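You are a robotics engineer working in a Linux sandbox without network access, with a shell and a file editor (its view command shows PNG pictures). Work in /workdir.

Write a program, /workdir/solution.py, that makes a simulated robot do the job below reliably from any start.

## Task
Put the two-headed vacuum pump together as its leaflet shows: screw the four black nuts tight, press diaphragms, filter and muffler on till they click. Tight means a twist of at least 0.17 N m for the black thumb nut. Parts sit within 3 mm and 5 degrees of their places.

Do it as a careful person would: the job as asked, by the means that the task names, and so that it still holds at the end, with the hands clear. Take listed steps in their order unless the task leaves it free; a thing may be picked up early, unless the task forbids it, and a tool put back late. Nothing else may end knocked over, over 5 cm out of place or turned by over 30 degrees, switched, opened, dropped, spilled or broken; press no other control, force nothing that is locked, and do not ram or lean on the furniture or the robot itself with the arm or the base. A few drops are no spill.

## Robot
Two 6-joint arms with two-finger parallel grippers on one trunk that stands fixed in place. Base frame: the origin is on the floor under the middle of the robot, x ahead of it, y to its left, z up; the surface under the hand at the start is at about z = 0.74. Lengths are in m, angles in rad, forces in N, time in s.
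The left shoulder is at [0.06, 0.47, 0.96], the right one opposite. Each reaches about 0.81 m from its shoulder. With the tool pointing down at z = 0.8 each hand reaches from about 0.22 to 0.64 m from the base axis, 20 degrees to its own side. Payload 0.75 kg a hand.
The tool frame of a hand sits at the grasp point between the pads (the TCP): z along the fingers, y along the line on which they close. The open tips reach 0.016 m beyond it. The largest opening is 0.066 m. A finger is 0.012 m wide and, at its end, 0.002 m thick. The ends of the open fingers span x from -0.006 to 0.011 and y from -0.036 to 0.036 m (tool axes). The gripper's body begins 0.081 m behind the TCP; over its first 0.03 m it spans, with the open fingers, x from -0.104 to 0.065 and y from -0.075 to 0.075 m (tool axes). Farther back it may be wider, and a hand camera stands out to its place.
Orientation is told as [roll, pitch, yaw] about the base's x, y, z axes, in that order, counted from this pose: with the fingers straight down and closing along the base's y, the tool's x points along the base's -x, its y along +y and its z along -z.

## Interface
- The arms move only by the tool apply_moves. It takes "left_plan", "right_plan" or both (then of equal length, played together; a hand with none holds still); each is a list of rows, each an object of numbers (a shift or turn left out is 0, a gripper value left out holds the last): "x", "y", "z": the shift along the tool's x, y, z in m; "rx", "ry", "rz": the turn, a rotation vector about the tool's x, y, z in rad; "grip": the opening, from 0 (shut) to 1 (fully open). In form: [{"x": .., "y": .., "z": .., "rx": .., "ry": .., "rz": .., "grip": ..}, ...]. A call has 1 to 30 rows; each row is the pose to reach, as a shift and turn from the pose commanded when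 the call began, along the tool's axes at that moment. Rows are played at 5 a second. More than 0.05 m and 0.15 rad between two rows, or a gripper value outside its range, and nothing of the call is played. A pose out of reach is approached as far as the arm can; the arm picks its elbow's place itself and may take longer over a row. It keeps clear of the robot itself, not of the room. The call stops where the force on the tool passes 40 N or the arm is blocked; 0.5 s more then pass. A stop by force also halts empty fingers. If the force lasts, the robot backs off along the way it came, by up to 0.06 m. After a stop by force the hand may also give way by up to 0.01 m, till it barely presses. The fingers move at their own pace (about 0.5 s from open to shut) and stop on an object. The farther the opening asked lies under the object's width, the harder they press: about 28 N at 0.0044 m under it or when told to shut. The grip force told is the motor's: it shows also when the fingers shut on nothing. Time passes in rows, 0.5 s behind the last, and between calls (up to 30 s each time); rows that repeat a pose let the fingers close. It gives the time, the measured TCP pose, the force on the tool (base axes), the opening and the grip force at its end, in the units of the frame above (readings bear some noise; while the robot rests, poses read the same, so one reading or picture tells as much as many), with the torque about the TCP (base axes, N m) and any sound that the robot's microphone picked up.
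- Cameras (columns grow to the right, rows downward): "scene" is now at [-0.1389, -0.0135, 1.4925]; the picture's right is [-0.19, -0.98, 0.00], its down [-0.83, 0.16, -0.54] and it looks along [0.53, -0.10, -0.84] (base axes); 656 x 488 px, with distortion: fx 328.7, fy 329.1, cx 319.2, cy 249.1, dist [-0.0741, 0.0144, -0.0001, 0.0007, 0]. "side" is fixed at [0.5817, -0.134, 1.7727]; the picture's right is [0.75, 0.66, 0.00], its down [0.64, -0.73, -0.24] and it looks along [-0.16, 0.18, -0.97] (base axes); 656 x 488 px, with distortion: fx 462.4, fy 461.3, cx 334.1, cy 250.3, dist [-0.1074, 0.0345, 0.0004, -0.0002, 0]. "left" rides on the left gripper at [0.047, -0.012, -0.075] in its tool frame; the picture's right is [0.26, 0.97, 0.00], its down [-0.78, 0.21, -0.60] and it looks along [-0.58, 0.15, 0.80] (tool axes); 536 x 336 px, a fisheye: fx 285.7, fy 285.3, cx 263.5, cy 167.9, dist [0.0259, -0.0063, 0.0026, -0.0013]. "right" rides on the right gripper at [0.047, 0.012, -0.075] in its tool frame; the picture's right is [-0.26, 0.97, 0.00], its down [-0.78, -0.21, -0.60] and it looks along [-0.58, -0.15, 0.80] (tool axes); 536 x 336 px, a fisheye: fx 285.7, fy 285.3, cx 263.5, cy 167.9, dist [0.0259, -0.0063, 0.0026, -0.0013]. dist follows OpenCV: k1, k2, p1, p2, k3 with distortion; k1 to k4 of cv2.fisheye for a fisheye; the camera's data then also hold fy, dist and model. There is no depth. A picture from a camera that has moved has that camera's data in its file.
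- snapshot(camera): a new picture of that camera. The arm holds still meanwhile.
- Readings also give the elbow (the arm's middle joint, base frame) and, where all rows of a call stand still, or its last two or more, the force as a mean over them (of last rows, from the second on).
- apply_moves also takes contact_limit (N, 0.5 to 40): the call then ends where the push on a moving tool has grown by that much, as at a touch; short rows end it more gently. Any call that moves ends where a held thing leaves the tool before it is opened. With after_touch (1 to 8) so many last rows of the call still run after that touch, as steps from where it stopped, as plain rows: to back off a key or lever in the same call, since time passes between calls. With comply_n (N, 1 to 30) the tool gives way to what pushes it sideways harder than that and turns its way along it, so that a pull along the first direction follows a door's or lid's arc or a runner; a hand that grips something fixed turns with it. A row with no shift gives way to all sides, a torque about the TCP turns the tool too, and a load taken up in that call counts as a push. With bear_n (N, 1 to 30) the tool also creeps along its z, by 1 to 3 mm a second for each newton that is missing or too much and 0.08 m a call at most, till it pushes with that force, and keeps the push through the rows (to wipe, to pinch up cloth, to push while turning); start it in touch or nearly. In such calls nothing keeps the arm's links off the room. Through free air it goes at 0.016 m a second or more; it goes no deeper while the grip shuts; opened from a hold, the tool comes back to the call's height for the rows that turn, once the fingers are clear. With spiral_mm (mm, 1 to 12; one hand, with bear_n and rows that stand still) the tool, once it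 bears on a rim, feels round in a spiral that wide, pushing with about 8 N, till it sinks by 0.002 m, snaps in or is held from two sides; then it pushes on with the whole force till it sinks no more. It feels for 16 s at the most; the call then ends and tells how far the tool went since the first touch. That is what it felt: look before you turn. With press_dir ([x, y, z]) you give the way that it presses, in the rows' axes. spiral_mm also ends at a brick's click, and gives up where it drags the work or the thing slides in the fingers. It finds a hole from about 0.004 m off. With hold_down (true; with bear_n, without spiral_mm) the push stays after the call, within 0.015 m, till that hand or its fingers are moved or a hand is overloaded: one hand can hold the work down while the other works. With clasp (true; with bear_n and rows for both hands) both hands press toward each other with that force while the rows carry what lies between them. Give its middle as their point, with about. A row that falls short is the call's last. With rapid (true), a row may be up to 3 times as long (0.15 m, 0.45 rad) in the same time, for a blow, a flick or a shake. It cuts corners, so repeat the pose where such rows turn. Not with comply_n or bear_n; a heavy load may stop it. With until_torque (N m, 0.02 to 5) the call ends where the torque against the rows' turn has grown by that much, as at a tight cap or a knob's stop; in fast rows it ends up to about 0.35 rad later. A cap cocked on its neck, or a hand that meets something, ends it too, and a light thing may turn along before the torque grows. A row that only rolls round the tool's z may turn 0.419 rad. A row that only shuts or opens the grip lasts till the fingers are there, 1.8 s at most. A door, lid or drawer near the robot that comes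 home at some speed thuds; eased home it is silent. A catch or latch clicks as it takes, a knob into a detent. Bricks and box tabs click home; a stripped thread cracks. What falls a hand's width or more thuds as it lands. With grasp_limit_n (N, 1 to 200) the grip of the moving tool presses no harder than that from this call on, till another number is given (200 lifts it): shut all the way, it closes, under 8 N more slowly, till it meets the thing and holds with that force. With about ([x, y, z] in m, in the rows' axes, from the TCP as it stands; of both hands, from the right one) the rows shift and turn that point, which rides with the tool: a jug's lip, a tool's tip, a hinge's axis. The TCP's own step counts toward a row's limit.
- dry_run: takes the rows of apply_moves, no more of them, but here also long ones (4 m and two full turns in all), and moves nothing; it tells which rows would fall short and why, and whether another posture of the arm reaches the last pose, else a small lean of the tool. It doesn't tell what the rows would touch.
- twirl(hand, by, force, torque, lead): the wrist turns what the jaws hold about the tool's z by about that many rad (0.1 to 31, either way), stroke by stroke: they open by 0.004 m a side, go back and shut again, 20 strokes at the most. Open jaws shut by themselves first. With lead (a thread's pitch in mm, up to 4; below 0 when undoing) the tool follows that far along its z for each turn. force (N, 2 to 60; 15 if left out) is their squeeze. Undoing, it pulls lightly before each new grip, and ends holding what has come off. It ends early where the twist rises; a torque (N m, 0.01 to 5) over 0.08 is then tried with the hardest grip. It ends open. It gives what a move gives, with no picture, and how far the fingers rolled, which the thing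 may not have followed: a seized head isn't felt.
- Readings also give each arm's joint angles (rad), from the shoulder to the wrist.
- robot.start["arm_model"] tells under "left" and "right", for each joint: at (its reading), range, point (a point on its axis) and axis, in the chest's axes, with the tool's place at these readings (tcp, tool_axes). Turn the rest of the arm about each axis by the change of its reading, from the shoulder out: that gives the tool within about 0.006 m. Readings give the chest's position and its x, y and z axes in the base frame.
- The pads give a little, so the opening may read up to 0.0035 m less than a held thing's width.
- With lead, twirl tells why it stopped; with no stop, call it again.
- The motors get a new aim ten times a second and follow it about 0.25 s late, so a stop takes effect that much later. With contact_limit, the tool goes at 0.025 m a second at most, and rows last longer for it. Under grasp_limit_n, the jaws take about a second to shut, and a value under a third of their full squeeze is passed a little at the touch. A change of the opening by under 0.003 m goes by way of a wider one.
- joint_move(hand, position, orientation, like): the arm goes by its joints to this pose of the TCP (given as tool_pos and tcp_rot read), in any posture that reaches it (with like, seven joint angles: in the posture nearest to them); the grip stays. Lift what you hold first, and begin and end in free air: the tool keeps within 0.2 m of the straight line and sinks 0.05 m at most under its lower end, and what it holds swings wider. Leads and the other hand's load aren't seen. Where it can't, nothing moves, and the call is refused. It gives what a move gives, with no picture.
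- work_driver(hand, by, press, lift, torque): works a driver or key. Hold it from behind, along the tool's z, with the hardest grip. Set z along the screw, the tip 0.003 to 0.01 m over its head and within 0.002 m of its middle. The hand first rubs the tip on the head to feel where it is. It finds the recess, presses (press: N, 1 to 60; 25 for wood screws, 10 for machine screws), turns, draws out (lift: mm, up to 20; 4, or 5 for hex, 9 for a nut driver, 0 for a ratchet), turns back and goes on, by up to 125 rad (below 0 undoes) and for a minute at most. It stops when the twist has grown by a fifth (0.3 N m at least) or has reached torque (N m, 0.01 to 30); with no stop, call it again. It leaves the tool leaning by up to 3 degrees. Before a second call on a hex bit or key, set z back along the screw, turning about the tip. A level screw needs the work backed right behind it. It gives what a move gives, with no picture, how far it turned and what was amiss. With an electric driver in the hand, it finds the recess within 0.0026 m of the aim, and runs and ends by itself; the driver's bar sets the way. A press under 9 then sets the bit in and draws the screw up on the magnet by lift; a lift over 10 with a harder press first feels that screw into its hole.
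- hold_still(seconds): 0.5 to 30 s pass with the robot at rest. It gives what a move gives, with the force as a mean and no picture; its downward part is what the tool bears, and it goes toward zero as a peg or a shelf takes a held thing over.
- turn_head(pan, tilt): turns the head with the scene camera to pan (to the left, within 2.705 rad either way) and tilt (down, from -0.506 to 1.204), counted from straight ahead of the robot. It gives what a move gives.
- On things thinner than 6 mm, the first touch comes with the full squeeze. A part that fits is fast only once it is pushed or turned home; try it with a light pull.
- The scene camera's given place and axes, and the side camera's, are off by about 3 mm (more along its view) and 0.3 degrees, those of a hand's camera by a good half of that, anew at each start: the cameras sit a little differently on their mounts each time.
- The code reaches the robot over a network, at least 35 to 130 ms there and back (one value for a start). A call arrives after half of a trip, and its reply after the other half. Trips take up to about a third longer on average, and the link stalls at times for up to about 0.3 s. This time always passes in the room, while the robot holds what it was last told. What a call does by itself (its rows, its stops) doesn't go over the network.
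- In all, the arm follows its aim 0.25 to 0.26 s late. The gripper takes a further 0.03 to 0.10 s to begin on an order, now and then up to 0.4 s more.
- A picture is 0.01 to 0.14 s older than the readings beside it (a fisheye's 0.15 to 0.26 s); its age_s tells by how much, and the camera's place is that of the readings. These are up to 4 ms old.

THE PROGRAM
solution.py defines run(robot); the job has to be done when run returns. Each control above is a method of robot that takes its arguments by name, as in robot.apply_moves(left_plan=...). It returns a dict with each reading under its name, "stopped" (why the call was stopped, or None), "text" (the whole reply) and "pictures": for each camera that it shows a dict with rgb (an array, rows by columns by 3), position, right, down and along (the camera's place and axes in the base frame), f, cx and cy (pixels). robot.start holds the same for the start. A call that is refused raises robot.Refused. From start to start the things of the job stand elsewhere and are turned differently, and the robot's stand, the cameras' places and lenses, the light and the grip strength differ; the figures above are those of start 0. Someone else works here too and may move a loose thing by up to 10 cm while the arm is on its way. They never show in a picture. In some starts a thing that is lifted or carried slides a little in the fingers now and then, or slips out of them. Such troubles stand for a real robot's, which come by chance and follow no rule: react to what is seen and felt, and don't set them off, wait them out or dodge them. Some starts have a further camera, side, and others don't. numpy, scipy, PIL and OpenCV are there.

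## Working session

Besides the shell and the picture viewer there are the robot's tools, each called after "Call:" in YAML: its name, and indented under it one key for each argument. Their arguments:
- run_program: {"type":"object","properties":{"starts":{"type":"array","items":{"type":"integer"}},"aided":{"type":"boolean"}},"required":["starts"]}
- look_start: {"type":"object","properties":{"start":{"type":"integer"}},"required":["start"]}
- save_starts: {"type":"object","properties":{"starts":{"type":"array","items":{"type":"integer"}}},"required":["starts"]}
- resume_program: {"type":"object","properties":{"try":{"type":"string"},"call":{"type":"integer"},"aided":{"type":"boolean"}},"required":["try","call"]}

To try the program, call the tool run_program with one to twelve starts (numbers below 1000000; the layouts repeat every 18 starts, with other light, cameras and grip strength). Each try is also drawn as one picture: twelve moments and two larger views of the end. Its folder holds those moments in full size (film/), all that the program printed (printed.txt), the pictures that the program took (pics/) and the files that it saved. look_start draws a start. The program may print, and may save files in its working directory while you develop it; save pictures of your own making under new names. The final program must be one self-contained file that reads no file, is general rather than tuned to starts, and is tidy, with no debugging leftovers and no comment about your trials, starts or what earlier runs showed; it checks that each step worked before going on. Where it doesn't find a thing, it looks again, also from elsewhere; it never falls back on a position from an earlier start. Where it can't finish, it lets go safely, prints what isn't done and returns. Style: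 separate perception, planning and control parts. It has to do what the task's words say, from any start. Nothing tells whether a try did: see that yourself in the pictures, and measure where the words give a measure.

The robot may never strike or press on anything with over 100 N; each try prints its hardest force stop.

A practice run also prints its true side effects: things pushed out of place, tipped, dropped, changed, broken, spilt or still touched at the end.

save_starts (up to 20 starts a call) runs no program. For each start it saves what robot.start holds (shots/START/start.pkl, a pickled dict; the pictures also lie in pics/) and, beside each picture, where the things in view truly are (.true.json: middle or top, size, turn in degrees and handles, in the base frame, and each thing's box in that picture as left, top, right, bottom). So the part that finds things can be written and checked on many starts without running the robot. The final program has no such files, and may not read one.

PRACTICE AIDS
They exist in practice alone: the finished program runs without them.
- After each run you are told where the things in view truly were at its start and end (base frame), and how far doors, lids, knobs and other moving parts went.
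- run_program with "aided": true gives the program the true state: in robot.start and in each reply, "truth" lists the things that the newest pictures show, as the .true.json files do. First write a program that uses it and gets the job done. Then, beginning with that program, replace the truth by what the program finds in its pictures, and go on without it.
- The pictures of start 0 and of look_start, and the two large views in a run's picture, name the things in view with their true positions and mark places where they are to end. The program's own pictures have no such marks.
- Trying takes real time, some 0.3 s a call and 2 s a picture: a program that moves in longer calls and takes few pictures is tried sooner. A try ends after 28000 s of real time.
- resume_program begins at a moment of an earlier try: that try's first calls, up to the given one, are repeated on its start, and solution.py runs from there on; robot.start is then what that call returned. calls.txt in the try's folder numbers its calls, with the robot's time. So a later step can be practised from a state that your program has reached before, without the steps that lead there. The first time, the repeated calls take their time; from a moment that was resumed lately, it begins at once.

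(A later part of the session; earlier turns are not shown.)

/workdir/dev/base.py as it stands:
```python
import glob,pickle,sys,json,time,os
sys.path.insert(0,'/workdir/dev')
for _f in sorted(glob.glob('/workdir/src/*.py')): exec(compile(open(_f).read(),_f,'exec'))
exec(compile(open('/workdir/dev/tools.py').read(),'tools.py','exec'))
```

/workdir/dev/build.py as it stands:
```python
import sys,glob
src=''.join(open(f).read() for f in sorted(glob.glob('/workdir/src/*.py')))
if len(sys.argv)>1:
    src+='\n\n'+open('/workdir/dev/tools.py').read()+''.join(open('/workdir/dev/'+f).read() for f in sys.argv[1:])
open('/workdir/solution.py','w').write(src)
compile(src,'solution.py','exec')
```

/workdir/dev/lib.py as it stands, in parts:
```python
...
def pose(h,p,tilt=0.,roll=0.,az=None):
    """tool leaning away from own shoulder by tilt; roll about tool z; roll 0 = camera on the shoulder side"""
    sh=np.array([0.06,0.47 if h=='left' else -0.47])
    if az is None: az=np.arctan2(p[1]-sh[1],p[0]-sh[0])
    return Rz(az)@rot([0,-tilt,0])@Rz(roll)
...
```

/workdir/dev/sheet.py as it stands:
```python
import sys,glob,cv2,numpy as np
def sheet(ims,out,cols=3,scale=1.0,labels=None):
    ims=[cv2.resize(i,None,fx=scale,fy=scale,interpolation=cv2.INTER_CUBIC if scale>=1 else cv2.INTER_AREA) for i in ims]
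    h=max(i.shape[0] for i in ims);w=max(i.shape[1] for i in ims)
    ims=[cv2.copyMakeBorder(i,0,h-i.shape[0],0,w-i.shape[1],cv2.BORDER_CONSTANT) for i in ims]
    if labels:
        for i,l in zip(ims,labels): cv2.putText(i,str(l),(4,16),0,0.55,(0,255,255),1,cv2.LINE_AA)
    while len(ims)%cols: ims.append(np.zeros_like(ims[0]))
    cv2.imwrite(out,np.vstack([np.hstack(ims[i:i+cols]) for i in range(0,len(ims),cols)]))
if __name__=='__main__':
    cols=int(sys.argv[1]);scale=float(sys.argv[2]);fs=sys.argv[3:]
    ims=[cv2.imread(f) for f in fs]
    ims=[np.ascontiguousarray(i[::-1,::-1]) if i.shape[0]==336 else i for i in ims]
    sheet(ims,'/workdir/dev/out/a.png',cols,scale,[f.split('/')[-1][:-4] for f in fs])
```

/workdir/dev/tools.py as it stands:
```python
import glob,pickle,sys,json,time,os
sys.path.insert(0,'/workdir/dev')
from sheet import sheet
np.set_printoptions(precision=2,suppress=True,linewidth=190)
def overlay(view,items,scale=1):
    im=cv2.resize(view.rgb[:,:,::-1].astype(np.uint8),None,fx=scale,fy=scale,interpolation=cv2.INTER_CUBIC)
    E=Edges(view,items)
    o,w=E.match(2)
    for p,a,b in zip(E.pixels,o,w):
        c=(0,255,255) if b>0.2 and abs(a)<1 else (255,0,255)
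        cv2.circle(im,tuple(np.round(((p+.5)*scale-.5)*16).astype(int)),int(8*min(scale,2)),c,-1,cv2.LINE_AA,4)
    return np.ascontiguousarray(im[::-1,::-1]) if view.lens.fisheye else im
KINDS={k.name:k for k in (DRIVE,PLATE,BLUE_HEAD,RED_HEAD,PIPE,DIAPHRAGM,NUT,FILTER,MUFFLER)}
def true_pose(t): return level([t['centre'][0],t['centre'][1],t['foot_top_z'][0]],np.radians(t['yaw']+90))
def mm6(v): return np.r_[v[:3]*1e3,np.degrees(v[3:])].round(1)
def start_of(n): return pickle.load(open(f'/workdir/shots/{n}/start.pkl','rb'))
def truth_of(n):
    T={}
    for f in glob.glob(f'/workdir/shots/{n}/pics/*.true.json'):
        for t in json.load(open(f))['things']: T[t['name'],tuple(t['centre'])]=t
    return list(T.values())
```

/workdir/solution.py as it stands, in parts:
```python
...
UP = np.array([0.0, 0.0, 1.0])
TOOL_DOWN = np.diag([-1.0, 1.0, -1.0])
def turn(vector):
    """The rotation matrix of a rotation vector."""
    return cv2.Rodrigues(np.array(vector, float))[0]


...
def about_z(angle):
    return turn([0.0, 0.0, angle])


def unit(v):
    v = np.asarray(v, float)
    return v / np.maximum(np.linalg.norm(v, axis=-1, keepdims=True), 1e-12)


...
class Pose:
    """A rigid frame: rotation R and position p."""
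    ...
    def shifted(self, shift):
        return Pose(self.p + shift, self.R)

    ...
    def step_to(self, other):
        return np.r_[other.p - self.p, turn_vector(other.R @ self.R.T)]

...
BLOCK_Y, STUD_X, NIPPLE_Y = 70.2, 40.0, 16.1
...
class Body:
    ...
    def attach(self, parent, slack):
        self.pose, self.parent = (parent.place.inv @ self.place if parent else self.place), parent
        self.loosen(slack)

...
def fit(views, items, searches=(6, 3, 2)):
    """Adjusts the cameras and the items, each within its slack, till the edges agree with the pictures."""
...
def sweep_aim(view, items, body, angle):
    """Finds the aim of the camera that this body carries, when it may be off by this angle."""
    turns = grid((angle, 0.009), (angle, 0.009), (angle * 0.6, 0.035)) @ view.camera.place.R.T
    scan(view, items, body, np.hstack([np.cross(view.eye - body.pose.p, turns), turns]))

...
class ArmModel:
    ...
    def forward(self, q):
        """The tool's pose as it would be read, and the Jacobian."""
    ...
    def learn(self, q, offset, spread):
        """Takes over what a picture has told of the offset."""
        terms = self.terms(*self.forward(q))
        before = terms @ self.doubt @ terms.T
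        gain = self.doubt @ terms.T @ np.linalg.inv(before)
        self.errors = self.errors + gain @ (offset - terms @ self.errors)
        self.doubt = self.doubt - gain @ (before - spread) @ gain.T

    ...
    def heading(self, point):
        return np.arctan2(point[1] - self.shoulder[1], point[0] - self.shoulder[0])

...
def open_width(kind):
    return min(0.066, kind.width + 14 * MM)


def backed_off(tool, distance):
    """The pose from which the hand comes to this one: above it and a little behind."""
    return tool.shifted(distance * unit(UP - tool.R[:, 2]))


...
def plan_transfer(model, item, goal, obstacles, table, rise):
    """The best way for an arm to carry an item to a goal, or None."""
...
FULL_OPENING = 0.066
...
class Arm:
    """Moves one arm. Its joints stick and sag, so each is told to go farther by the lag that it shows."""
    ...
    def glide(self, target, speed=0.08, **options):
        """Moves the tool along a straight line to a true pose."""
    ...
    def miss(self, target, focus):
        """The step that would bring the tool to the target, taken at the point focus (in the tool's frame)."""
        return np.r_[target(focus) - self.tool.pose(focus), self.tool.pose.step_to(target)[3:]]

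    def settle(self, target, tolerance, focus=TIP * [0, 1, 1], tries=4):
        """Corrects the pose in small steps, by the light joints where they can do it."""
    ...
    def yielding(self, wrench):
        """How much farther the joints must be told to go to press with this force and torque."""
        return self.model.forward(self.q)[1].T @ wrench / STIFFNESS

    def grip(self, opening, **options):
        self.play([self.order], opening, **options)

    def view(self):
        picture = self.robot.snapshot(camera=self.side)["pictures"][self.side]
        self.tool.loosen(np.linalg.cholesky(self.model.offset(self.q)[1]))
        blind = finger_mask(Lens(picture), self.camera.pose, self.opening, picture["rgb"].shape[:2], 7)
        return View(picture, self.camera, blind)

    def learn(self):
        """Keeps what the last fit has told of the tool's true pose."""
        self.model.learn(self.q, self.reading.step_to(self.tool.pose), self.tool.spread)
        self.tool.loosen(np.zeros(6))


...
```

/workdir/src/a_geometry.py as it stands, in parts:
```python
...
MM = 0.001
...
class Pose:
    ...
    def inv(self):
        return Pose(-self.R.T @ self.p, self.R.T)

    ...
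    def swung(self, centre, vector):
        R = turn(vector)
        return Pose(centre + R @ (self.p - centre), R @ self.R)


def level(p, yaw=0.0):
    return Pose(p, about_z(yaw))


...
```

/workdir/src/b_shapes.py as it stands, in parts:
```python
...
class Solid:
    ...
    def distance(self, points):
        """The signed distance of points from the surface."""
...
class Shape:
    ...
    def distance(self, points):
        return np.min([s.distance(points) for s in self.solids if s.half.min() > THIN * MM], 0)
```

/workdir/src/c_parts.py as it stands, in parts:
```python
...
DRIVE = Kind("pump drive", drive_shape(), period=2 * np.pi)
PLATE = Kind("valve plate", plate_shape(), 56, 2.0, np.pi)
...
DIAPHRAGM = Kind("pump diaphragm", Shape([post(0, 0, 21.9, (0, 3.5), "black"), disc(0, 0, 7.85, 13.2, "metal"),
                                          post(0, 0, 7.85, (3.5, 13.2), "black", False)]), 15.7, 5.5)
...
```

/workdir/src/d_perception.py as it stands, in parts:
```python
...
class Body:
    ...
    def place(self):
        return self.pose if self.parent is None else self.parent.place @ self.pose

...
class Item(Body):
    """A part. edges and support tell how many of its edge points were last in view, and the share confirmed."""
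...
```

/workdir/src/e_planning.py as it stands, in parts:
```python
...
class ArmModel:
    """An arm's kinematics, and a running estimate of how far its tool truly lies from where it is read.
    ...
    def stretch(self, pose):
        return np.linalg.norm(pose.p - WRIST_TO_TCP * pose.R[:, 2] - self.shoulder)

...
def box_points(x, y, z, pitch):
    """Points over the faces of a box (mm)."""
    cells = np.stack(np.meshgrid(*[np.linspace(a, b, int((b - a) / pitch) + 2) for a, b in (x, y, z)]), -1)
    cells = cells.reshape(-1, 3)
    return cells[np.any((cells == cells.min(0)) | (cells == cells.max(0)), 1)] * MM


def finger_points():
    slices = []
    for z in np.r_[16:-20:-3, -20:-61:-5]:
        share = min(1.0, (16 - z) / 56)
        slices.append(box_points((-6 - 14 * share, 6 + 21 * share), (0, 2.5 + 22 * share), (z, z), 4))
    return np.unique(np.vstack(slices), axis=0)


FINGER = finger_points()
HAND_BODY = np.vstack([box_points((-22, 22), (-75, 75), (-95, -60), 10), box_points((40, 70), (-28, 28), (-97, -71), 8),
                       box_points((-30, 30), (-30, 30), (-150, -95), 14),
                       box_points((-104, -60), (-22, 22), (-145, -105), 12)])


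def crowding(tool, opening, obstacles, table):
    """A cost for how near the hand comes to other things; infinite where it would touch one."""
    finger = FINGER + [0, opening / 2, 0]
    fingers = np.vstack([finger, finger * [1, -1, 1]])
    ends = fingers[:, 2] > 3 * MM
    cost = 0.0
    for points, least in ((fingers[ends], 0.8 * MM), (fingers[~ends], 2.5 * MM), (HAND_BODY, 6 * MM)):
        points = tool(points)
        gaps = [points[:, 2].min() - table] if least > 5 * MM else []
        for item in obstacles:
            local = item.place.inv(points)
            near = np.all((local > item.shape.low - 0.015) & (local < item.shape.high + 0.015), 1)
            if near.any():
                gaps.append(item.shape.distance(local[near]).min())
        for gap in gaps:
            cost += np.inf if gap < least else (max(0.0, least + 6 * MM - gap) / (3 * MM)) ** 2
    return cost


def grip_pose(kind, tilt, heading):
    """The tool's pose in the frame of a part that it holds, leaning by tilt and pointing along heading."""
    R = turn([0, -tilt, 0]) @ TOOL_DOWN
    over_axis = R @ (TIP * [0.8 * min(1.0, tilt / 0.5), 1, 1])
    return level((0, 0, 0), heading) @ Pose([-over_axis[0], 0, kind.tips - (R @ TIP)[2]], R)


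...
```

View /workdir/dev/out/a.png

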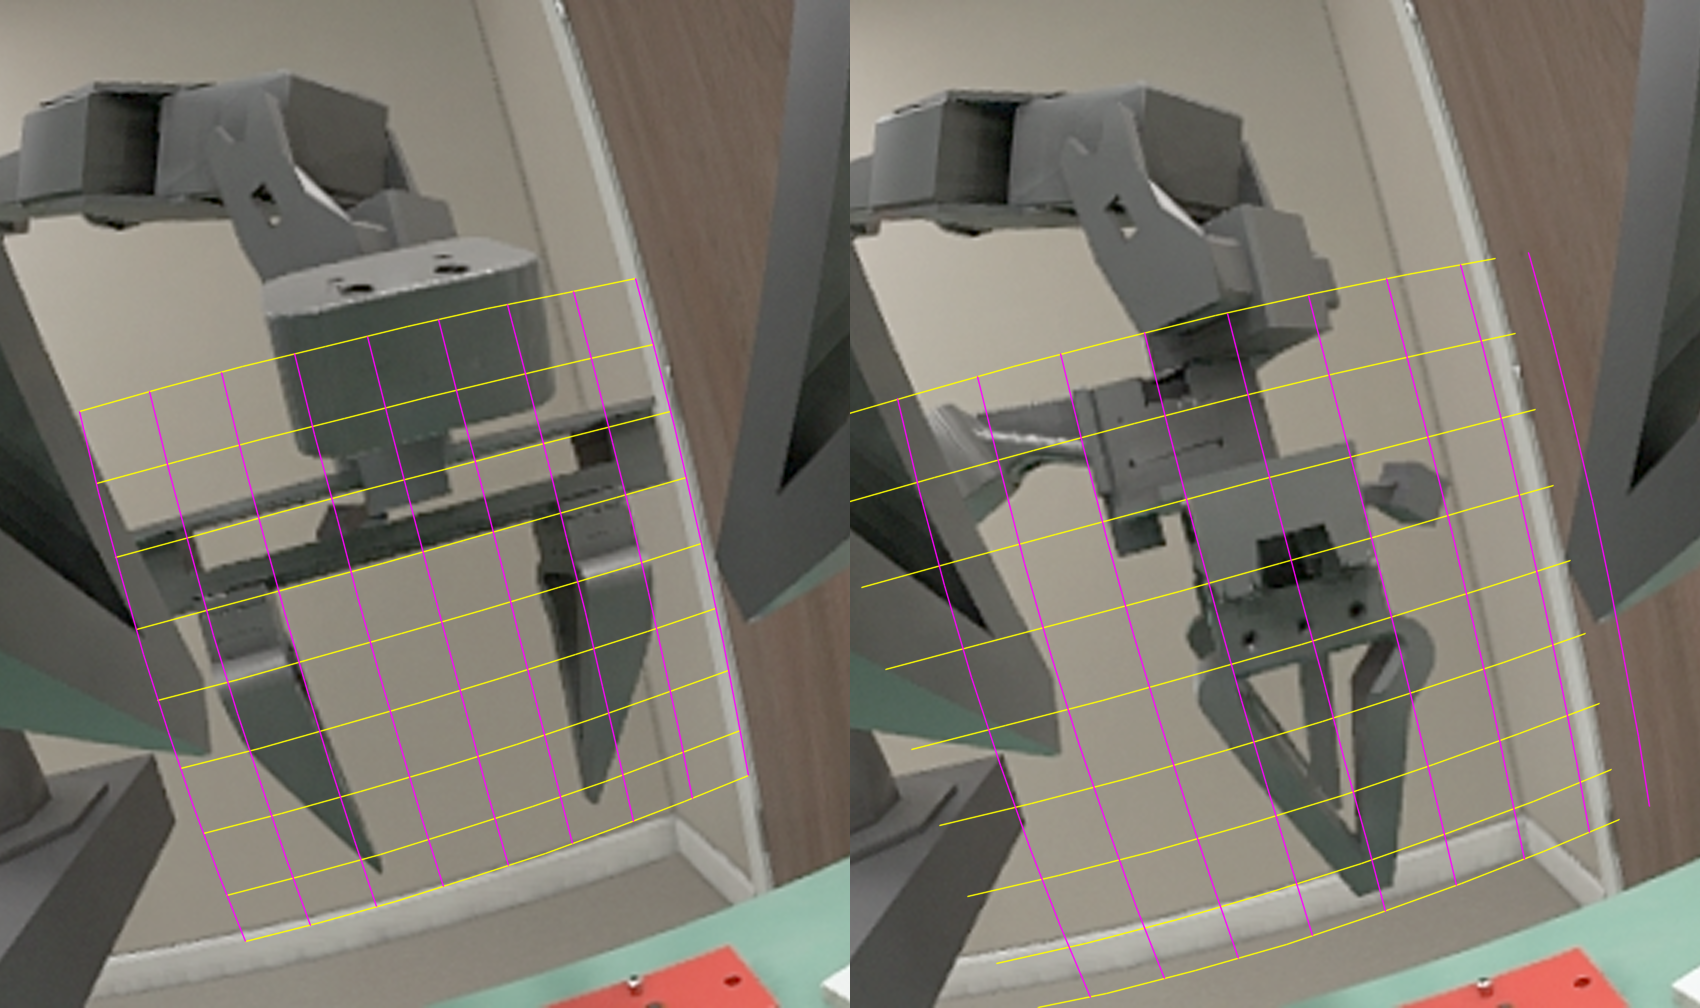

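```bash
cd /workdir; python3 - <<'EOF'
s=open('src/e_planning.py').read()
a=s.index('def finger_points'); b=s.index('def crowding')
s=s[:a]+'''def finger_points():
    slices = []
    for back in np.r_[0:36:3, 36:97:6]:
        x = (-6 - 0.3 * back, 6 + 0.38 * back) if back < 70 else (-24, 26)
        slices.append(box_points(x, (0, min(28, 3 + 0.4 * back)), (16 - back, 16 - back), 4))
    return np.unique(np.vstack(slices), axis=0)


FINGER = finger_points()
HAND_BODY = np.vstack([box_points((-22, 22), (-75, 75), (-106, -81), 8), box_points((44, 66), (-24, 24), (-97, -77), 8),
                       box_points((-48, 22), (-22, 22), (-160, -106), 14),
                       box_points((-104, -60), (-22, 22), (-150, -105), 12)])


'''+s[b:]
open('src/e_planning.py','w').write(s)
EOF
cat > dev/plan1.py <<'EOF'
from base import *
def clear(tool,opening,obst):
    finger = FINGER + [0, opening / 2, 0]
    P=tool(np.vstack([finger, finger * [1, -1, 1],HAND_BODY]))
    return min([tool(HAND_BODY)[:,2].min()-.74]+[it.shape.distance(it.place.inv(P)).min() for it in obst if np.linalg.norm(it.pose.p-tool.p)<.3])
for n in range(18):
    st=start_of(n); M={h:ArmModel(st,h) for h in('left','right')}
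    items=[Item(KINDS[t['name']],true_pose(t)) for t in truth_of(n) if t['name'] in KINDS]
    for it in [i for i in items if i.kind is PLATE and abs(i.pose.p[1]+.025)<0.18]:
        sg=np.sign(it.pose.p[1]+0.025); h='left' if sg>0 else 'right'
        D=[i for i in items if i.kind is DRIVE]
        s=''
        for slide in(0,-15,-30):
            s+=' | '+' '.join('%4.1f'%(1e3*clear(it.pose@level([slide*MM,0,0])@grip_pose(PLATE,np.radians(t),0),0.063,D)) for t in(0,12,20,28,40))
        print(n,h[0],it.pose.p[:2].round(3).tolist(),round(np.degrees(it.pose.yaw)),s)
    for it in [i for i in items if i.kind is DIAPHRAGM and abs(i.pose.p[1]+.025)<0.14]:
        sg=np.sign(it.pose.p[1]+0.025); h='left' if sg>0 else 'right'; ob=[i for i in items if i is not it]
        out=[]
        for lim in(0.58,0.59,0.6):
          for rolls in((0,),(-15,0,15)):
            best=(-1,)
            for t in range(24,60,4):
                for a in range(20,101,8):
                  for r in rolls:
                    g=grip_pose(DIAPHRAGM,np.radians(t),0); g=g.swung(g([0,0,.01]),g.R[:,2]*np.radians(r))
                    tool=level(it.pose.p,-sg*np.radians(a))@g
                    if M[h].stretch(tool)<lim: best=max(best,(round(1e3*clear(tool,0.024,ob),1).item(),t,a,r))
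            out.append(best)
        print('    diaphragm',n,h[0],it.pose.p[:2].round(3).tolist(),out)
EOF
cd dev; time python3 plan1.py
```

```text
0 r [0.539, -0.185] 3  |  2.1  3.1  3.6  3.6  3.9 |  2.9  3.9  4.3  4.4  4.7 |  3.7  4.6  5.2  5.5  6.3
    diaphragm 0 r [0.662, -0.094] [(1.4, 48, 60, 0), (2.2, 48, 60, 15), (2.4, 44, 60, 0), (6.7, 52, 68, 15), (2.4, 44, 60, 0), (9.7, 48, 68, 15)]
1 l [0.532, 0.132] -2  | -0.5  0.3  0.2  0.2  0.4 |  0.0  0.8  0.7  0.7  1.5 |  0.5  1.3  1.6  1.8  5.9
    diaphragm 1 l [0.668, 0.112] [(21.2, 40, 36, 0), (23.1, 40, 44, -15), (21.5, 36, 36, 0), (26.3, 36, 44, -15), (24.2, 32, 44, 0), (30.0, 32, 44, -15)]
    diaphragm 1 r [0.65, -0.146] [(30.0, 40, 68, 0), (32.9, 40, 68, 15), (30.0, 40, 68, 0), (32.9, 40, 68, 15), (32.3, 36, 76, 0), (36.0, 36, 76, 15)]
2 l [0.562, 0.126] 3  | -4.6 -7.6 -9.2 -9.5 -9.9 | -5.4 -8.4 -9.5 -9.9 -9.9 | -6.2 -8.2 -9.0 -8.9 -9.0
2 r [0.559, -0.192] -6  |  7.1  5.2  4.5  3.8  1.1 |  5.7  3.7  3.0  2.3  1.7 |  4.5  2.1  1.7  1.7  1.8
3 l [0.566, 0.133] 5  | -1.0 -3.1 -3.7 -4.2 -5.9 | -2.3 -3.6 -5.0 -5.5 -6.0 | -2.9 -4.5 -6.0 -5.9 -6.0
    diaphragm 3 l [0.661, 0.103] [(13.8, 40, 36, 0), (18.3, 40, 44, -15), (15.4, 36, 44, 0), (20.3, 36, 44, -15), (17.4, 32, 44, 0), (22.4, 32, 44, -15)]
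4 r [0.56, -0.182] 2  | -0.5  0.3  0.2  0.2  0.4 |  0.0  0.8  0.7  0.7  0.9 |  0.5  1.3  1.2  1.2  1.5
    diaphragm 4 r [0.659, -0.143] [(17.8, 36, 52, 0), (23.9, 36, 52, 15), (20.1, 32, 52, 0), (23.9, 36, 52, 15), (20.1, 32, 52, 0), (23.9, 36, 52, 15)]
5 l [0.536, 0.14] 5  |  5.7  3.9  3.3  3.1  3.0 |  4.7  3.2  3.2  3.1  3.0 |  4.1  3.4  3.3  3.4  4.1
5 r [0.527, -0.176] -2  | -4.2 -6.8 -6.7 -6.7 -6.7 | -4.5 -4.4 -4.5 -4.5 -4.4 | -4.5 -4.4 -4.4 -3.7  0.4
6 l [0.561, 0.147] -3  | 13.4 14.8 15.4 15.4  7.0 | 14.2 15.6 16.2 16.3 16.4 | 14.9 16.4 17.0 17.1 17.4
6 r [0.581, -0.201] 1  | 18.4 18.7 18.7 15.7  4.3 | 18.4 19.0 18.9 15.8  4.6 | 18.6 19.2 19.2 15.9 12.4
7 l [0.537, 0.142] -13  |  5.9  9.1 11.3 13.1 15.7 |  8.9 12.4 14.5 16.3 19.0 | 12.2 15.8 17.8 19.6 25.2
7 r [0.559, -0.2] -17  | 11.2  7.6  5.7  3.4 -2.2 |  7.1  3.2  1.3 -0.7 -4.8 |  3.7 -1.2 -3.1 -4.7 -4.8
8 l [0.538, 0.134] 8  | -1.1 -3.6 -4.9 -5.2 -5.2 | -2.9 -4.1 -4.3 -5.0 -5.3 | -2.9 -4.1 -4.0 -4.0 -2.5
8 r [0.556, -0.192] 1  |  9.4  9.7  9.7  9.7  7.9 |  9.6 10.0 10.0 10.0 10.1 |  9.9 10.2 10.2 10.3 10.3
    diaphragm 8 l [0.633, 0.1] [(14.6, 36, 52, 0), (19.9, 36, 60, -15), (16.0, 32, 60, 0), (20.2, 32, 60, -15), (16.0, 32, 60, 0), (20.2, 32, 68, -15)]
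9 l [0.55, 0.146] 5  | 11.3  9.9  9.3  8.7  6.7 | 10.0  8.5  8.0  7.8  7.8 |  8.8  7.9  7.9  7.8  7.8
9 r [0.522, -0.196] 12  |  9.7 13.0 15.0 16.7 19.2 | 12.7 16.1 18.0 19.7 24.9 | 15.8 19.2 21.6 25.9 34.7
    diaphragm 9 r [0.649, -0.104] [(1.7, 40, 60, 0), (3.6, 48, 68, -15), (1.8, 36, 60, 0), (4.7, 44, 68, -15), (7.7, 36, 68, 0), (7.7, 36, 68, 0)]
10 l [0.55, 0.144] 2  | 10.7  9.9  9.6  9.4  9.2 | 10.2  9.3  9.2  9.2  9.2 |  9.7  9.2  9.2  9.2  9.2
10 r [0.525, -0.192] 3  |  8.6  9.9 10.5 10.6 10.9 |  9.3 10.7 11.3 11.5 12.3 | 10.1 11.5 12.1 12.8 19.3
    diaphragm 10 r [0.648, -0.097] [(4.1, 56, 68, 0), (4.1, 56, 68, 0), (7.8, 56, 76, 0), (7.8, 56, 76, 0), (10.1, 52, 76, 0), (10.8, 52, 76, 15)]
11 l [0.529, 0.131] -5  | -2.6 -0.3 -0.0  0.6  1.2 | -1.3  0.6  1.3  1.8  2.6 |  0.0  1.7  2.6  4.2 10.7
11 r [0.568, -0.178] 1  | -2.9 -3.6 -4.1 -4.1 -4.1 | -2.9 -3.6 -3.8 -3.9 -3.8 | -2.9 -3.4 -3.6 -3.6 -3.6
    diaphragm 11 l [0.665, 0.102] [(24.0, 40, 44, 0), (24.0, 40, 44, 0), (27.3, 40, 52, 0), (27.4, 40, 52, 15), (33.3, 36, 52, 0), (33.3, 36, 52, 0)]
    diaphragm 11 r [0.668, -0.164] [(20.0, 32, 36, 0), (25.1, 32, 36, 15), (22.0, 28, 36, 0), (26.9, 28, 36, 15), (23.7, 24, 36, 0), (27.1, 24, 36, 15)]
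12 l [0.542, 0.153] -10  | 17.0 20.0 21.6 23.1 25.2 | 19.6 22.6 24.2 25.6 27.8 | 22.2 25.2 26.8 28.2 30.6
12 r [0.519, -0.201] 4  | 16.9 18.6 19.4 19.9 20.4 | 18.0 19.7 20.5 21.1 22.7 | 19.0 20.7 21.5 23.5 31.3
13 l [0.531, 0.134] 2  |  1.3 -0.1 -0.1 -0.1 -0.1 |  0.9 -0.1 -0.1 -0.1  0.8 |  0.9  0.8  0.9  0.8  3.4
13 r [0.552, -0.192] 7  |  7.3  9.4 10.8 11.7 13.0 |  9.0 11.2 12.5 13.5 14.8 | 10.7 13.0 14.3 15.3 16.6
    diaphragm 13 r [0.633, -0.103] [(0.6, 52, 76, 0), (1.4, 48, 76, 15), (0.6, 52, 76, 0), (1.4, 48, 76, 15), (4.4, 52, 84, 0), (7.5, 52, 84, 15)]
14 l [0.545, 0.137] 8  |  1.9 -1.0 -1.9 -2.8 -3.4 | -0.2 -3.1 -3.5 -3.4 -3.5 | -2.3 -2.3 -3.0 -2.9 -2.6
14 r [0.526, -0.19] 8  |  5.3  7.3  9.0 10.0 11.4 |  7.1  9.4 10.9 12.1 13.9 |  9.0 11.4 12.9 14.9 23.2
    diaphragm 14 l [0.655, 0.1] [(21.3, 40, 44, 0), (26.3, 40, 52, -15), (22.7, 36, 44, 0), (29.1, 36, 52, -15), (25.4, 32, 52, 0), (29.1, 36, 52, -15)]
    diaphragm 14 r [0.636, -0.13] [(18.3, 48, 76, 0), (20.0, 48, 76, 15), (18.3, 48, 76, 0), (20.0, 48, 76, 15), (22.3, 48, 84, 0), (22.3, 48, 84, 0)]
15 l [0.566, 0.152] -3  | 18.3 19.8 20.4 16.8  8.7 | 19.1 20.6 21.1 17.6 15.1 | 19.8 21.4 21.9 22.1 22.4
15 r [0.548, -0.2] -22  | 10.5  5.8  3.4  0.9 -6.1 |  5.4  0.2 -2.2 -4.3 -7.5 |  0.5 -3.6 -7.3 -7.4 -7.6
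    diaphragm 15 r [0.661, -0.162] [(31.8, 32, 52, 0), (36.1, 32, 52, 15), (34.9, 28, 52, 0), (37.4, 28, 52, 15), (34.9, 28, 52, 0), (38.5, 28, 60, 15)]
16 l [0.56, 0.151] 3  | 17.0 16.2 15.8 15.2  2.0 | 16.3 15.4 15.1 14.7 11.8 | 15.5 14.6 14.6 14.5 14.6
16 r [0.525, -0.181] -7  | -2.9 -4.5 -4.8 -5.4 -5.7 | -2.9 -4.6 -4.5 -4.5 -2.5 | -2.9 -2.7 -2.6 -2.5 -0.2
    diaphragm 16 l [0.636, 0.07] [(5.9, 52, 68, 0), (9.6, 48, 68, -15), (5.9, 52, 68, 0), (9.6, 48, 68, -15), (10.7, 48, 76, 0), (11.9, 48, 76, -15)]
17 l [0.578, 0.137] -3  |  4.7  5.0  5.5  5.6  1.1 |  4.9  5.8  6.3  6.4  5.9 |  5.5  6.6  7.1  7.2  7.4
17 r [0.541, -0.185] -9  | -0.5 -3.6 -4.6 -5.5 -5.5 | -2.8 -4.4 -5.2 -5.2 -5.5 | -2.9 -4.4 -4.3 -4.6 -4.6
    diaphragm 17 l [0.674, 0.103] [(6.9, 44, 36, 0), (11.8, 44, 28, -15), (7.6, 40, 36, 0), (14.6, 40, 28, -15), (9.7, 36, 28, 0), (14.6, 40, 28, -15)]
real	2m2.591s
user	2m2.495s
sys	0m0.168s
```

```bash
cd /workdir
cat > src/g_job.py <<'EOF'

# ======================================================================
# The job
# ======================================================================

LYING = np.array([2 * MM, 2 * MM, 0, 0, 0, 0.035])
HELD = np.array([1.5 * MM, 1.0 * MM, 1.5 * MM, 0.015, 0.04, 0.015])
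SEATED = np.array([0.4 * MM, 0.4 * MM, 1.0 * MM, 0, 0, 0.005])
ROUGH = np.array([1.0 * MM, 1.0 * MM, 1.5 * MM, 0.03, 0.03, 0.02])
FINE = np.array([0.25 * MM, 0.25 * MM, 1.5 * MM, 0.02, 0.02, 0.005])


def slack_for(kind, slack):
    return slack * np.r_[[1] * 5, kind.period > 0]


class Job:
    def __init__(self, robot):
        self.robot = robot
        self.arms = {side: Arm(robot, side) for side in ("left", "right")}
        self.items, self.drive, self.table = [], None, 0.74

    def others(self, item):
        return [other for other in self.items if other is not item]

    def look(self, *arms, searches=(6, 3, 2), sweep=0.0):
        views = [arm.view() for arm in arms]
        if sweep:
            sweep_aim(views[0], self.items, arms[0].tool, sweep)
        fit(views, self.items, searches)
        for arm in arms:
            arm.learn()
        return views

    def clear_height(self, arm):
        hang = [arm.tool.pose.p[2] - item.place.p[2] for item in self.items if item.parent is arm.tool]
        top = max(item.place.p[2] + item.shape.high[2] for item in self.items if item.parent is not arm.tool)
        return top + 0.02 + max(hang + [0.02])

    def travel(self, arm, target, opening=None):
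        """Up, across and down to a pose."""
        height = self.clear_height(arm)

        def above(pose):
            rise = max(0.0, height - pose.p[2])
            return pose.shifted(rise * UP - 0.25 * rise * unit(pose.R[:, 2] * [1, 1, 0]))

        if arm.tool.pose.p[2] < height - 0.01:
            arm.glide(above(arm.tool.pose), 0.12, free=False)
        arm.swing(above(target), opening=opening, rest=int(target.p[2] >= height))
        if target.p[2] < height:
            arm.glide(target, 0.1, rest=1)

    def park(self, arm):
        side = np.sign(arm.model.shoulder[1])
        self.travel(arm, Pose([0.3, side * 0.34, self.table + 0.26], TOOL_DOWN), FULL_OPENING)

    def calibrate(self, arm):
        centre = self.drive.pose.p
        for number, (back, height, swing, tilt) in enumerate(((0.17, 0.2, 0.0, 0.1), (0.11, 0.15, -0.5, 0.4),
                                                              (0.11, 0.15, 0.5, 0.4))):
            R = about_z(arm.model.heading(centre) + swing)
            self.travel(arm, Pose(centre + R @ [-back, 0, height], R @ turn([0, -tilt, 0]) @ TOOL_DOWN))
            self.look(arm, searches=(10, 6, 3, 2), sweep=0.04 if number else 0.12)

    def pick(self, arm, item, grip):
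        kind = item.kind
        self.travel(arm, backed_off(item.place @ grip, 0.04), open_width(kind))
        self.look(arm, searches=(10, 6, 3, 2))
        arm.glide(backed_off(item.place @ grip, 0.014), 0.05, rest=1)
        self.look(arm)
        arm.glide((item.place @ grip).shifted(3 * MM * UP), 0.04, lead_in=1)
        arm.settle(item.place @ grip, ROUGH)
        self.look(arm)
        arm.grip(0.0)
        item.attach(arm.tool, HELD)
        arm.glide(arm.tool.pose.shifted(0.03 * UP), 0.06, lead_in=1, rest=1)
        self.look(arm)

    def align(self, arm, item, goal):
        for _ in range(4):
            self.look(arm, searches=(4, 2))
            target = goal @ item.pose.inv
            if np.all(np.abs(arm.miss(target, item.pose.p)) < FINE * 1.3):
                return True
            arm.settle(target, FINE, item.pose.p)
        return False
EOF
cat > dev/devlog.py <<'EOF'

class Spy:
    """counts calls, keeps replies"""
    def __init__(s,robot): s._r=robot; s.start=robot.start; s.Refused=robot.Refused; s.n=0; s.truth=None; s.t=0; s.log=[]
    def __getattr__(s,name):
        f=getattr(s._r,name)
        def call(**kw):
            r=f(**kw)
            if name!='snapshot':
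                s.n+=1; s.t=r['time_s']
                ex=[l for l in r['text'].split('\n') if l and not l.startswith(('time_s','left_','right_','chest','head'))]
                if ex or r['stopped']: print(f'   ! call {s.n} t={s.t}',r['stopped'],ex)
            if r.get('truth'): s.truth=r['truth']
            return r
        return call
SHOT=[0]
_look=Job.look
def look(self,*arms,**kw):
    before=[a.tool.pose for a in arms]
    views=_look(self,*arms,**kw)
    for v,a,b in zip(views,arms,before):
        cv2.imwrite(f'v{SHOT[0]:03d}.png',overlay(v,self.items,1.5)); 
        held=[i for i in self.items if i.parent is a.tool]
        print(f' look v{SHOT[0]:03d} c{self.robot.n} t{self.robot.t} {a.side[0]} jump',mm6(b.step_to(a.tool.pose)),'off',mm6(a.reading.step_to(a.tool.pose)),' '.join(f'{i.kind.name.split()[-1][:4]}{i.edges}:{i.support:.2f}' for i in self.items if i.edges>15),
              *[f'| held {mm6(np.r_[i.pose.p,0,0,0])[:3]} at {mm6(Pose().step_to(self.drive.pose.inv@i.place))} sd {mm6(np.sqrt(np.diag(i.spread)))}' for i in held],flush=True)
        SHOT[0]+=1
    return views
Job.look=look
LAGS=[]
_follow=Arm.follow
def follow(self,path,**kw):
    q0=self.q
    r=_follow(self,path,**kw)
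    LAGS.append((self.side,q0,path[-1],self.order,self.q,self.wrench,self.push,kw.get('free',True),len(path),self.model.forward(self.q)[1]))
    if VERBOSE[0]: print(f'    {self.side[0]} n{len(path)} dq',((path[-1]-q0)*1e3).round(0),'miss',((path[-1]-self.q)*1e3).round(1),mm6(self.reading.step_to(self.model.forward(path[-1])[0]))[:3],'F',self.wrench,self.opening)
    return r
Arm.follow=follow
VERBOSE=[1]
def truth_items(job,T):
    for t in T:
        if t['name'] in KINDS:
            k=KINDS[t['name']]; job.items.append(Item(k,true_pose(t),slack_for(k,LYING)*(k is not DRIVE)))
    job.drive=[i for i in job.items if i.kind is DRIVE][0]
def tell(job,name):
    T=job.robot.truth; T=T['things'] if isinstance(T,dict) else T
    print('   TRUTH',[(t['name'][-5:],t['centre'],t['foot_top_z'],t['yaw'],t['tilt']) for t in T or [] if name in t['name']])
def save(job):
    pickle.dump(LAGS,open('lags.pkl','wb'))
EOF
cat > dev/x1.py <<'EOF'

def run(robot):
    robot=Spy(robot); job=Job(robot)
    T=robot.start['truth']; truth_items(job,T['things'] if isinstance(T,dict) else T)
    print([i.kind.name for i in job.items])
    L,R=job.arms['left'],job.arms['right']
    job.park(L); job.calibrate(R)
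    arm=R
    try:
      for kind,z,top in((DIAPHRAGM,61.5,68),(PLATE,65,100)):
        it=min([i for i in job.items if i.kind is kind],key=lambda i:i.pose.p[1])
        goal=job.drive.pose@level(np.array([0,-BLOCK_Y,z])*MM)
        P=plan_transfer(arm.model,it,goal,job.others(it),0.74,0.04); print(kind.name,P.cost,180-np.degrees(P.grip.lean))
        job.pick(arm,it,P.grip); print('width',arm.opening); tell(job,kind.name)
        job.travel(arm,(P.goal@it.pose.inv).shifted((top-z+12)*MM*UP)); job.look(arm)
        hover=P.goal.shifted((top-z+4)*MM*UP)
        arm.glide(hover@it.pose.inv,0.03,rest=1)
        print('aligned',job.align(arm,it,hover)); tell(job,kind.name)
        for h in ([top-z-2,0] if kind is DIAPHRAGM else [top-z-3,top-z-8,10,0]):
            arm.glide(P.goal.shifted(h*MM*UP)@it.pose.inv,0.015,free=False,lead_in=1,rest=1); job.look(arm); tell(job,kind.name)
        for F in ((2,4,6,9,12,15,18) if kind is DIAPHRAGM else (2,5)):
            arm.follow([arm.q]*2,free=False,push=arm.yielding(np.array([0,0,-F,0,0,0])),rest=1); print('F',F,mm6(Pose().step_to(job.drive.pose.inv@it.place)))
        job.look(arm); tell(job,kind.name)
        arm.follow([arm.q]*3,free=False,rest=1)
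        arm.grip(open_width(kind)); it.attach(job.drive,slack_for(kind,SEATED)); it.pose=job.drive.pose.inv@P.goal
        arm.glide(backed_off(arm.tool.pose,0.04),0.05,lead_in=1,rest=1); job.look(arm); tell(job,kind.name); print(it.pose.p*1e3)
    finally: save(job)
EOF
python3 dev/build.py devlog.py x1.py
```

```text
(no output)
```

Call:
run_program:
  starts: [12]
  aided: true

```text
start 12: the program ran to its end; ended at 118 s after 107 calls; force stops 0; side effects: none; picture: runs/008_start12/film.png
truly, at the start (base frame, m): valve plate middle [0.542, 0.153, 0.745], turned -100.0 degrees; blue pump head middle [0.507, -0.283, 0.752], turned -98.0 degrees; valve plate middle [0.519, -0.201, 0.745], turned -86.0 degrees; red pump head middle [0.57, 0.243, 0.752], turned -81.0 degrees; link pipe middle [0.443, -0.04, 0.753], turned -88.0 degrees; pump diaphragm middle [0.64, 0.161, 0.747], turned -94.0 degrees; black thumb nut middle [0.341, -0.016, 0.747], turned -115.0 degrees; black thumb nut middle [0.439, 0.068, 0.747], turned -93.0 degrees; pump diaphragm middle [0.67, -0.189, 0.747], turned -82.0 degrees; black thumb nut middle [0.395, -0.126, 0.747], turned -60.0 degrees; black thumb nut middle [0.306, -0.064, 0.747], turned -64.0 degrees; inlet filter middle [0.606, -0.307, 0.76], turned -122.0 degrees; exhaust muffler middle [0.664, 0.254, 0.755], turned -76.0 degrees; pump drive middle [0.54, -0.025, 0.79], turned -90.0 degrees
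truly, at the end (base frame, m): valve plate middle [0.542, 0.153, 0.745], turned -100.0 degrees; blue pump head middle [0.507, -0.283, 0.752], turned -98.0 degrees; valve plate middle [0.539, -0.095, 0.811], turned -90.0 degrees; red pump head middle [0.57, 0.243, 0.752], turned -81.0 degrees; link pipe middle [0.443, -0.04, 0.753], turned -88.0 degrees; pump diaphragm middle [0.64, 0.161, 0.747], turned -94.0 degrees; black thumb nut middle [0.341, -0.016, 0.747], turned -115.0 degrees; black thumb nut middle [0.439, 0.068, 0.747], turned -93.0 degrees; pump diaphragm middle [0.54, -0.095, 0.808], turned -105.0 degrees; black thumb nut middle [0.395, -0.126, 0.747], turned -60.0 degrees; black thumb nut middle [0.306, -0.064, 0.747], turned -64.0 degrees; inlet filter middle [0.606, -0.307, 0.76], turned -122.0 degrees; exhaust muffler middle [0.664, 0.254, 0.755], turned -76.0 degrees; pump drive middle [0.54, -0.025, 0.79], turned -90.0 degrees; vacuum pump leaflet middle [0.811, -0.022, 0.873], turned -89.0 degrees; cup stem middle [0.56, -0.445, 0.769], turned 90.0 degrees
, 0.75], -100.0, 0), ('plate', [0.539, -0.095, 0.818], [0.813, 0.824], -90.0, 0)]
   ! call 72 t=110.0 None ["right joints allow a turn about the tool's z of: [2.269, -3.665]"]
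    r n4 dq [ -0.  12.   9.  -5. -23.   6.] miss [-0.2  3.3  0.  -3.2 -4.6  3.8] [ 0.8 -0.2 -1.8] F [-3.3  -1.9   6.3  -0.13  0.17 -0.08] 0.055
 look v027 c72 t110.0 r jump [ 0.1 -0.2 -0.6 -0.1 -0.   0. ] off [-1.3  5.   0.7  0.  -1.6 -0.8] head86:1.00 plat284:0.94 filt53:0.85 driv171:0.79 | held [ 3.2 -2.  18.5] at [ -0.7 -70.3  66.1  -0.1   0.2   0.1] sd [0.1 0.  0.1 0.2 0.1 0.1]
   TRUTH [('plate', [0.542, 0.153, 0.745], [0.74, 0.75], -100.0, 0), ('plate', [0.539, -0.095, 0.811], [0.806, 0.816], -90.0, 0)]
   ! call 73 t=111.6 None ["right joints allow a turn about the tool's z of: [2.269, -3.665]"]
    r n2 dq [0. 0. 0. 0. 0. 0.] miss [-0.2 -0.5 -0.4  2.   2.7 -1.6] [-0.4 -0.1  0.3] F [-1.4  -0.2   8.2   0.08 -0.26  0.  ] 0.055
F 2 [ -0.3 -70.2  65.8  -0.1   0.1   0.1]
   ! call 74 t=112.8 None ["right joints allow a turn about the tool's z of: [2.269, -3.665]"]
    r n2 dq [0. 0. 0. 0. 0. 0.] miss [ -0.6   6.3 -13.    3.5  12.1  -4. ] [ 0.1  0.2 -0.1] F [ 7.4   6.1  11.9  -0.12 -0.11  0.11] 0.055
F 5 [ -0.3 -70.3  66.    0.1  -0.3   0. ]
 look v028 c74 t112.8 r jump [-0.   0.1 -0.1  0.  -0.   0.1] off [-1.4  5.1  0.7  0.1 -1.6 -0.7] head83:1.00 plat285:0.94 filt53:0.85 driv171:0.77 | held [ 3.3 -2.  18.4] at [ -0.3 -70.3  65.9  -0.1  -0.1   0.1] sd [0.1 0.  0.1 0.2 0.1 0.1]
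   TRUTH [('plate', [0.542, 0.153, 0.745], [0.74, 0.75], -100.0, 0), ('plate', [0.539, -0.095, 0.811], [0.806, 0.816], -90.0, 0)]
   ! call 75 t=114.5 None ["right joints allow a turn about the tool's z of: [2.269, -3.665]"]
    r n3 dq [0. 0. 0. 0. 0. 0.] miss [ 0.4 -0.2  0.8 -1.9 -2.6  3.1] [ 0.3  0.2 -0. ] F [-12.4  -10.6    2.7    0.27  -0.33   0.07] 0.055
   ! call 76 t=116.3 None ["right joints allow a turn about the tool's z of: [2.269, -3.665]"]
   ! call 77 t=118.1 None ["right joints allow a turn about the tool's z of: [2.269, -3.665]"]
    r n4 dq [  7. -66.  -7.   4.  73.  -8.] miss [ 1.5 -0.6  0.3  0.3 -1.2  5. ] [-0.4  0.9  0.3] F [ 4.2   3.8  -6.    0.19 -0.32  0.07] 0.0659
 look v029 c77 t118.1 r jump [-0.1  0.1  0.2  0.   0.   0.1] off [-1.2  5.2  0.9  0.1 -1.6 -0.7] head160:0.96 plat222:1.00 diap31:0.94 diap25:0.56 filt74:0.88 driv267:0.83
   TRUTH [('plate', [0.542, 0.153, 0.745], [0.74, 0.75], -100.0, 0), ('plate', [0.539, -0.095, 0.811], [0.806, 0.816], -90.0, 0)]
[ -0.34 -70.38  65.7 ]
```

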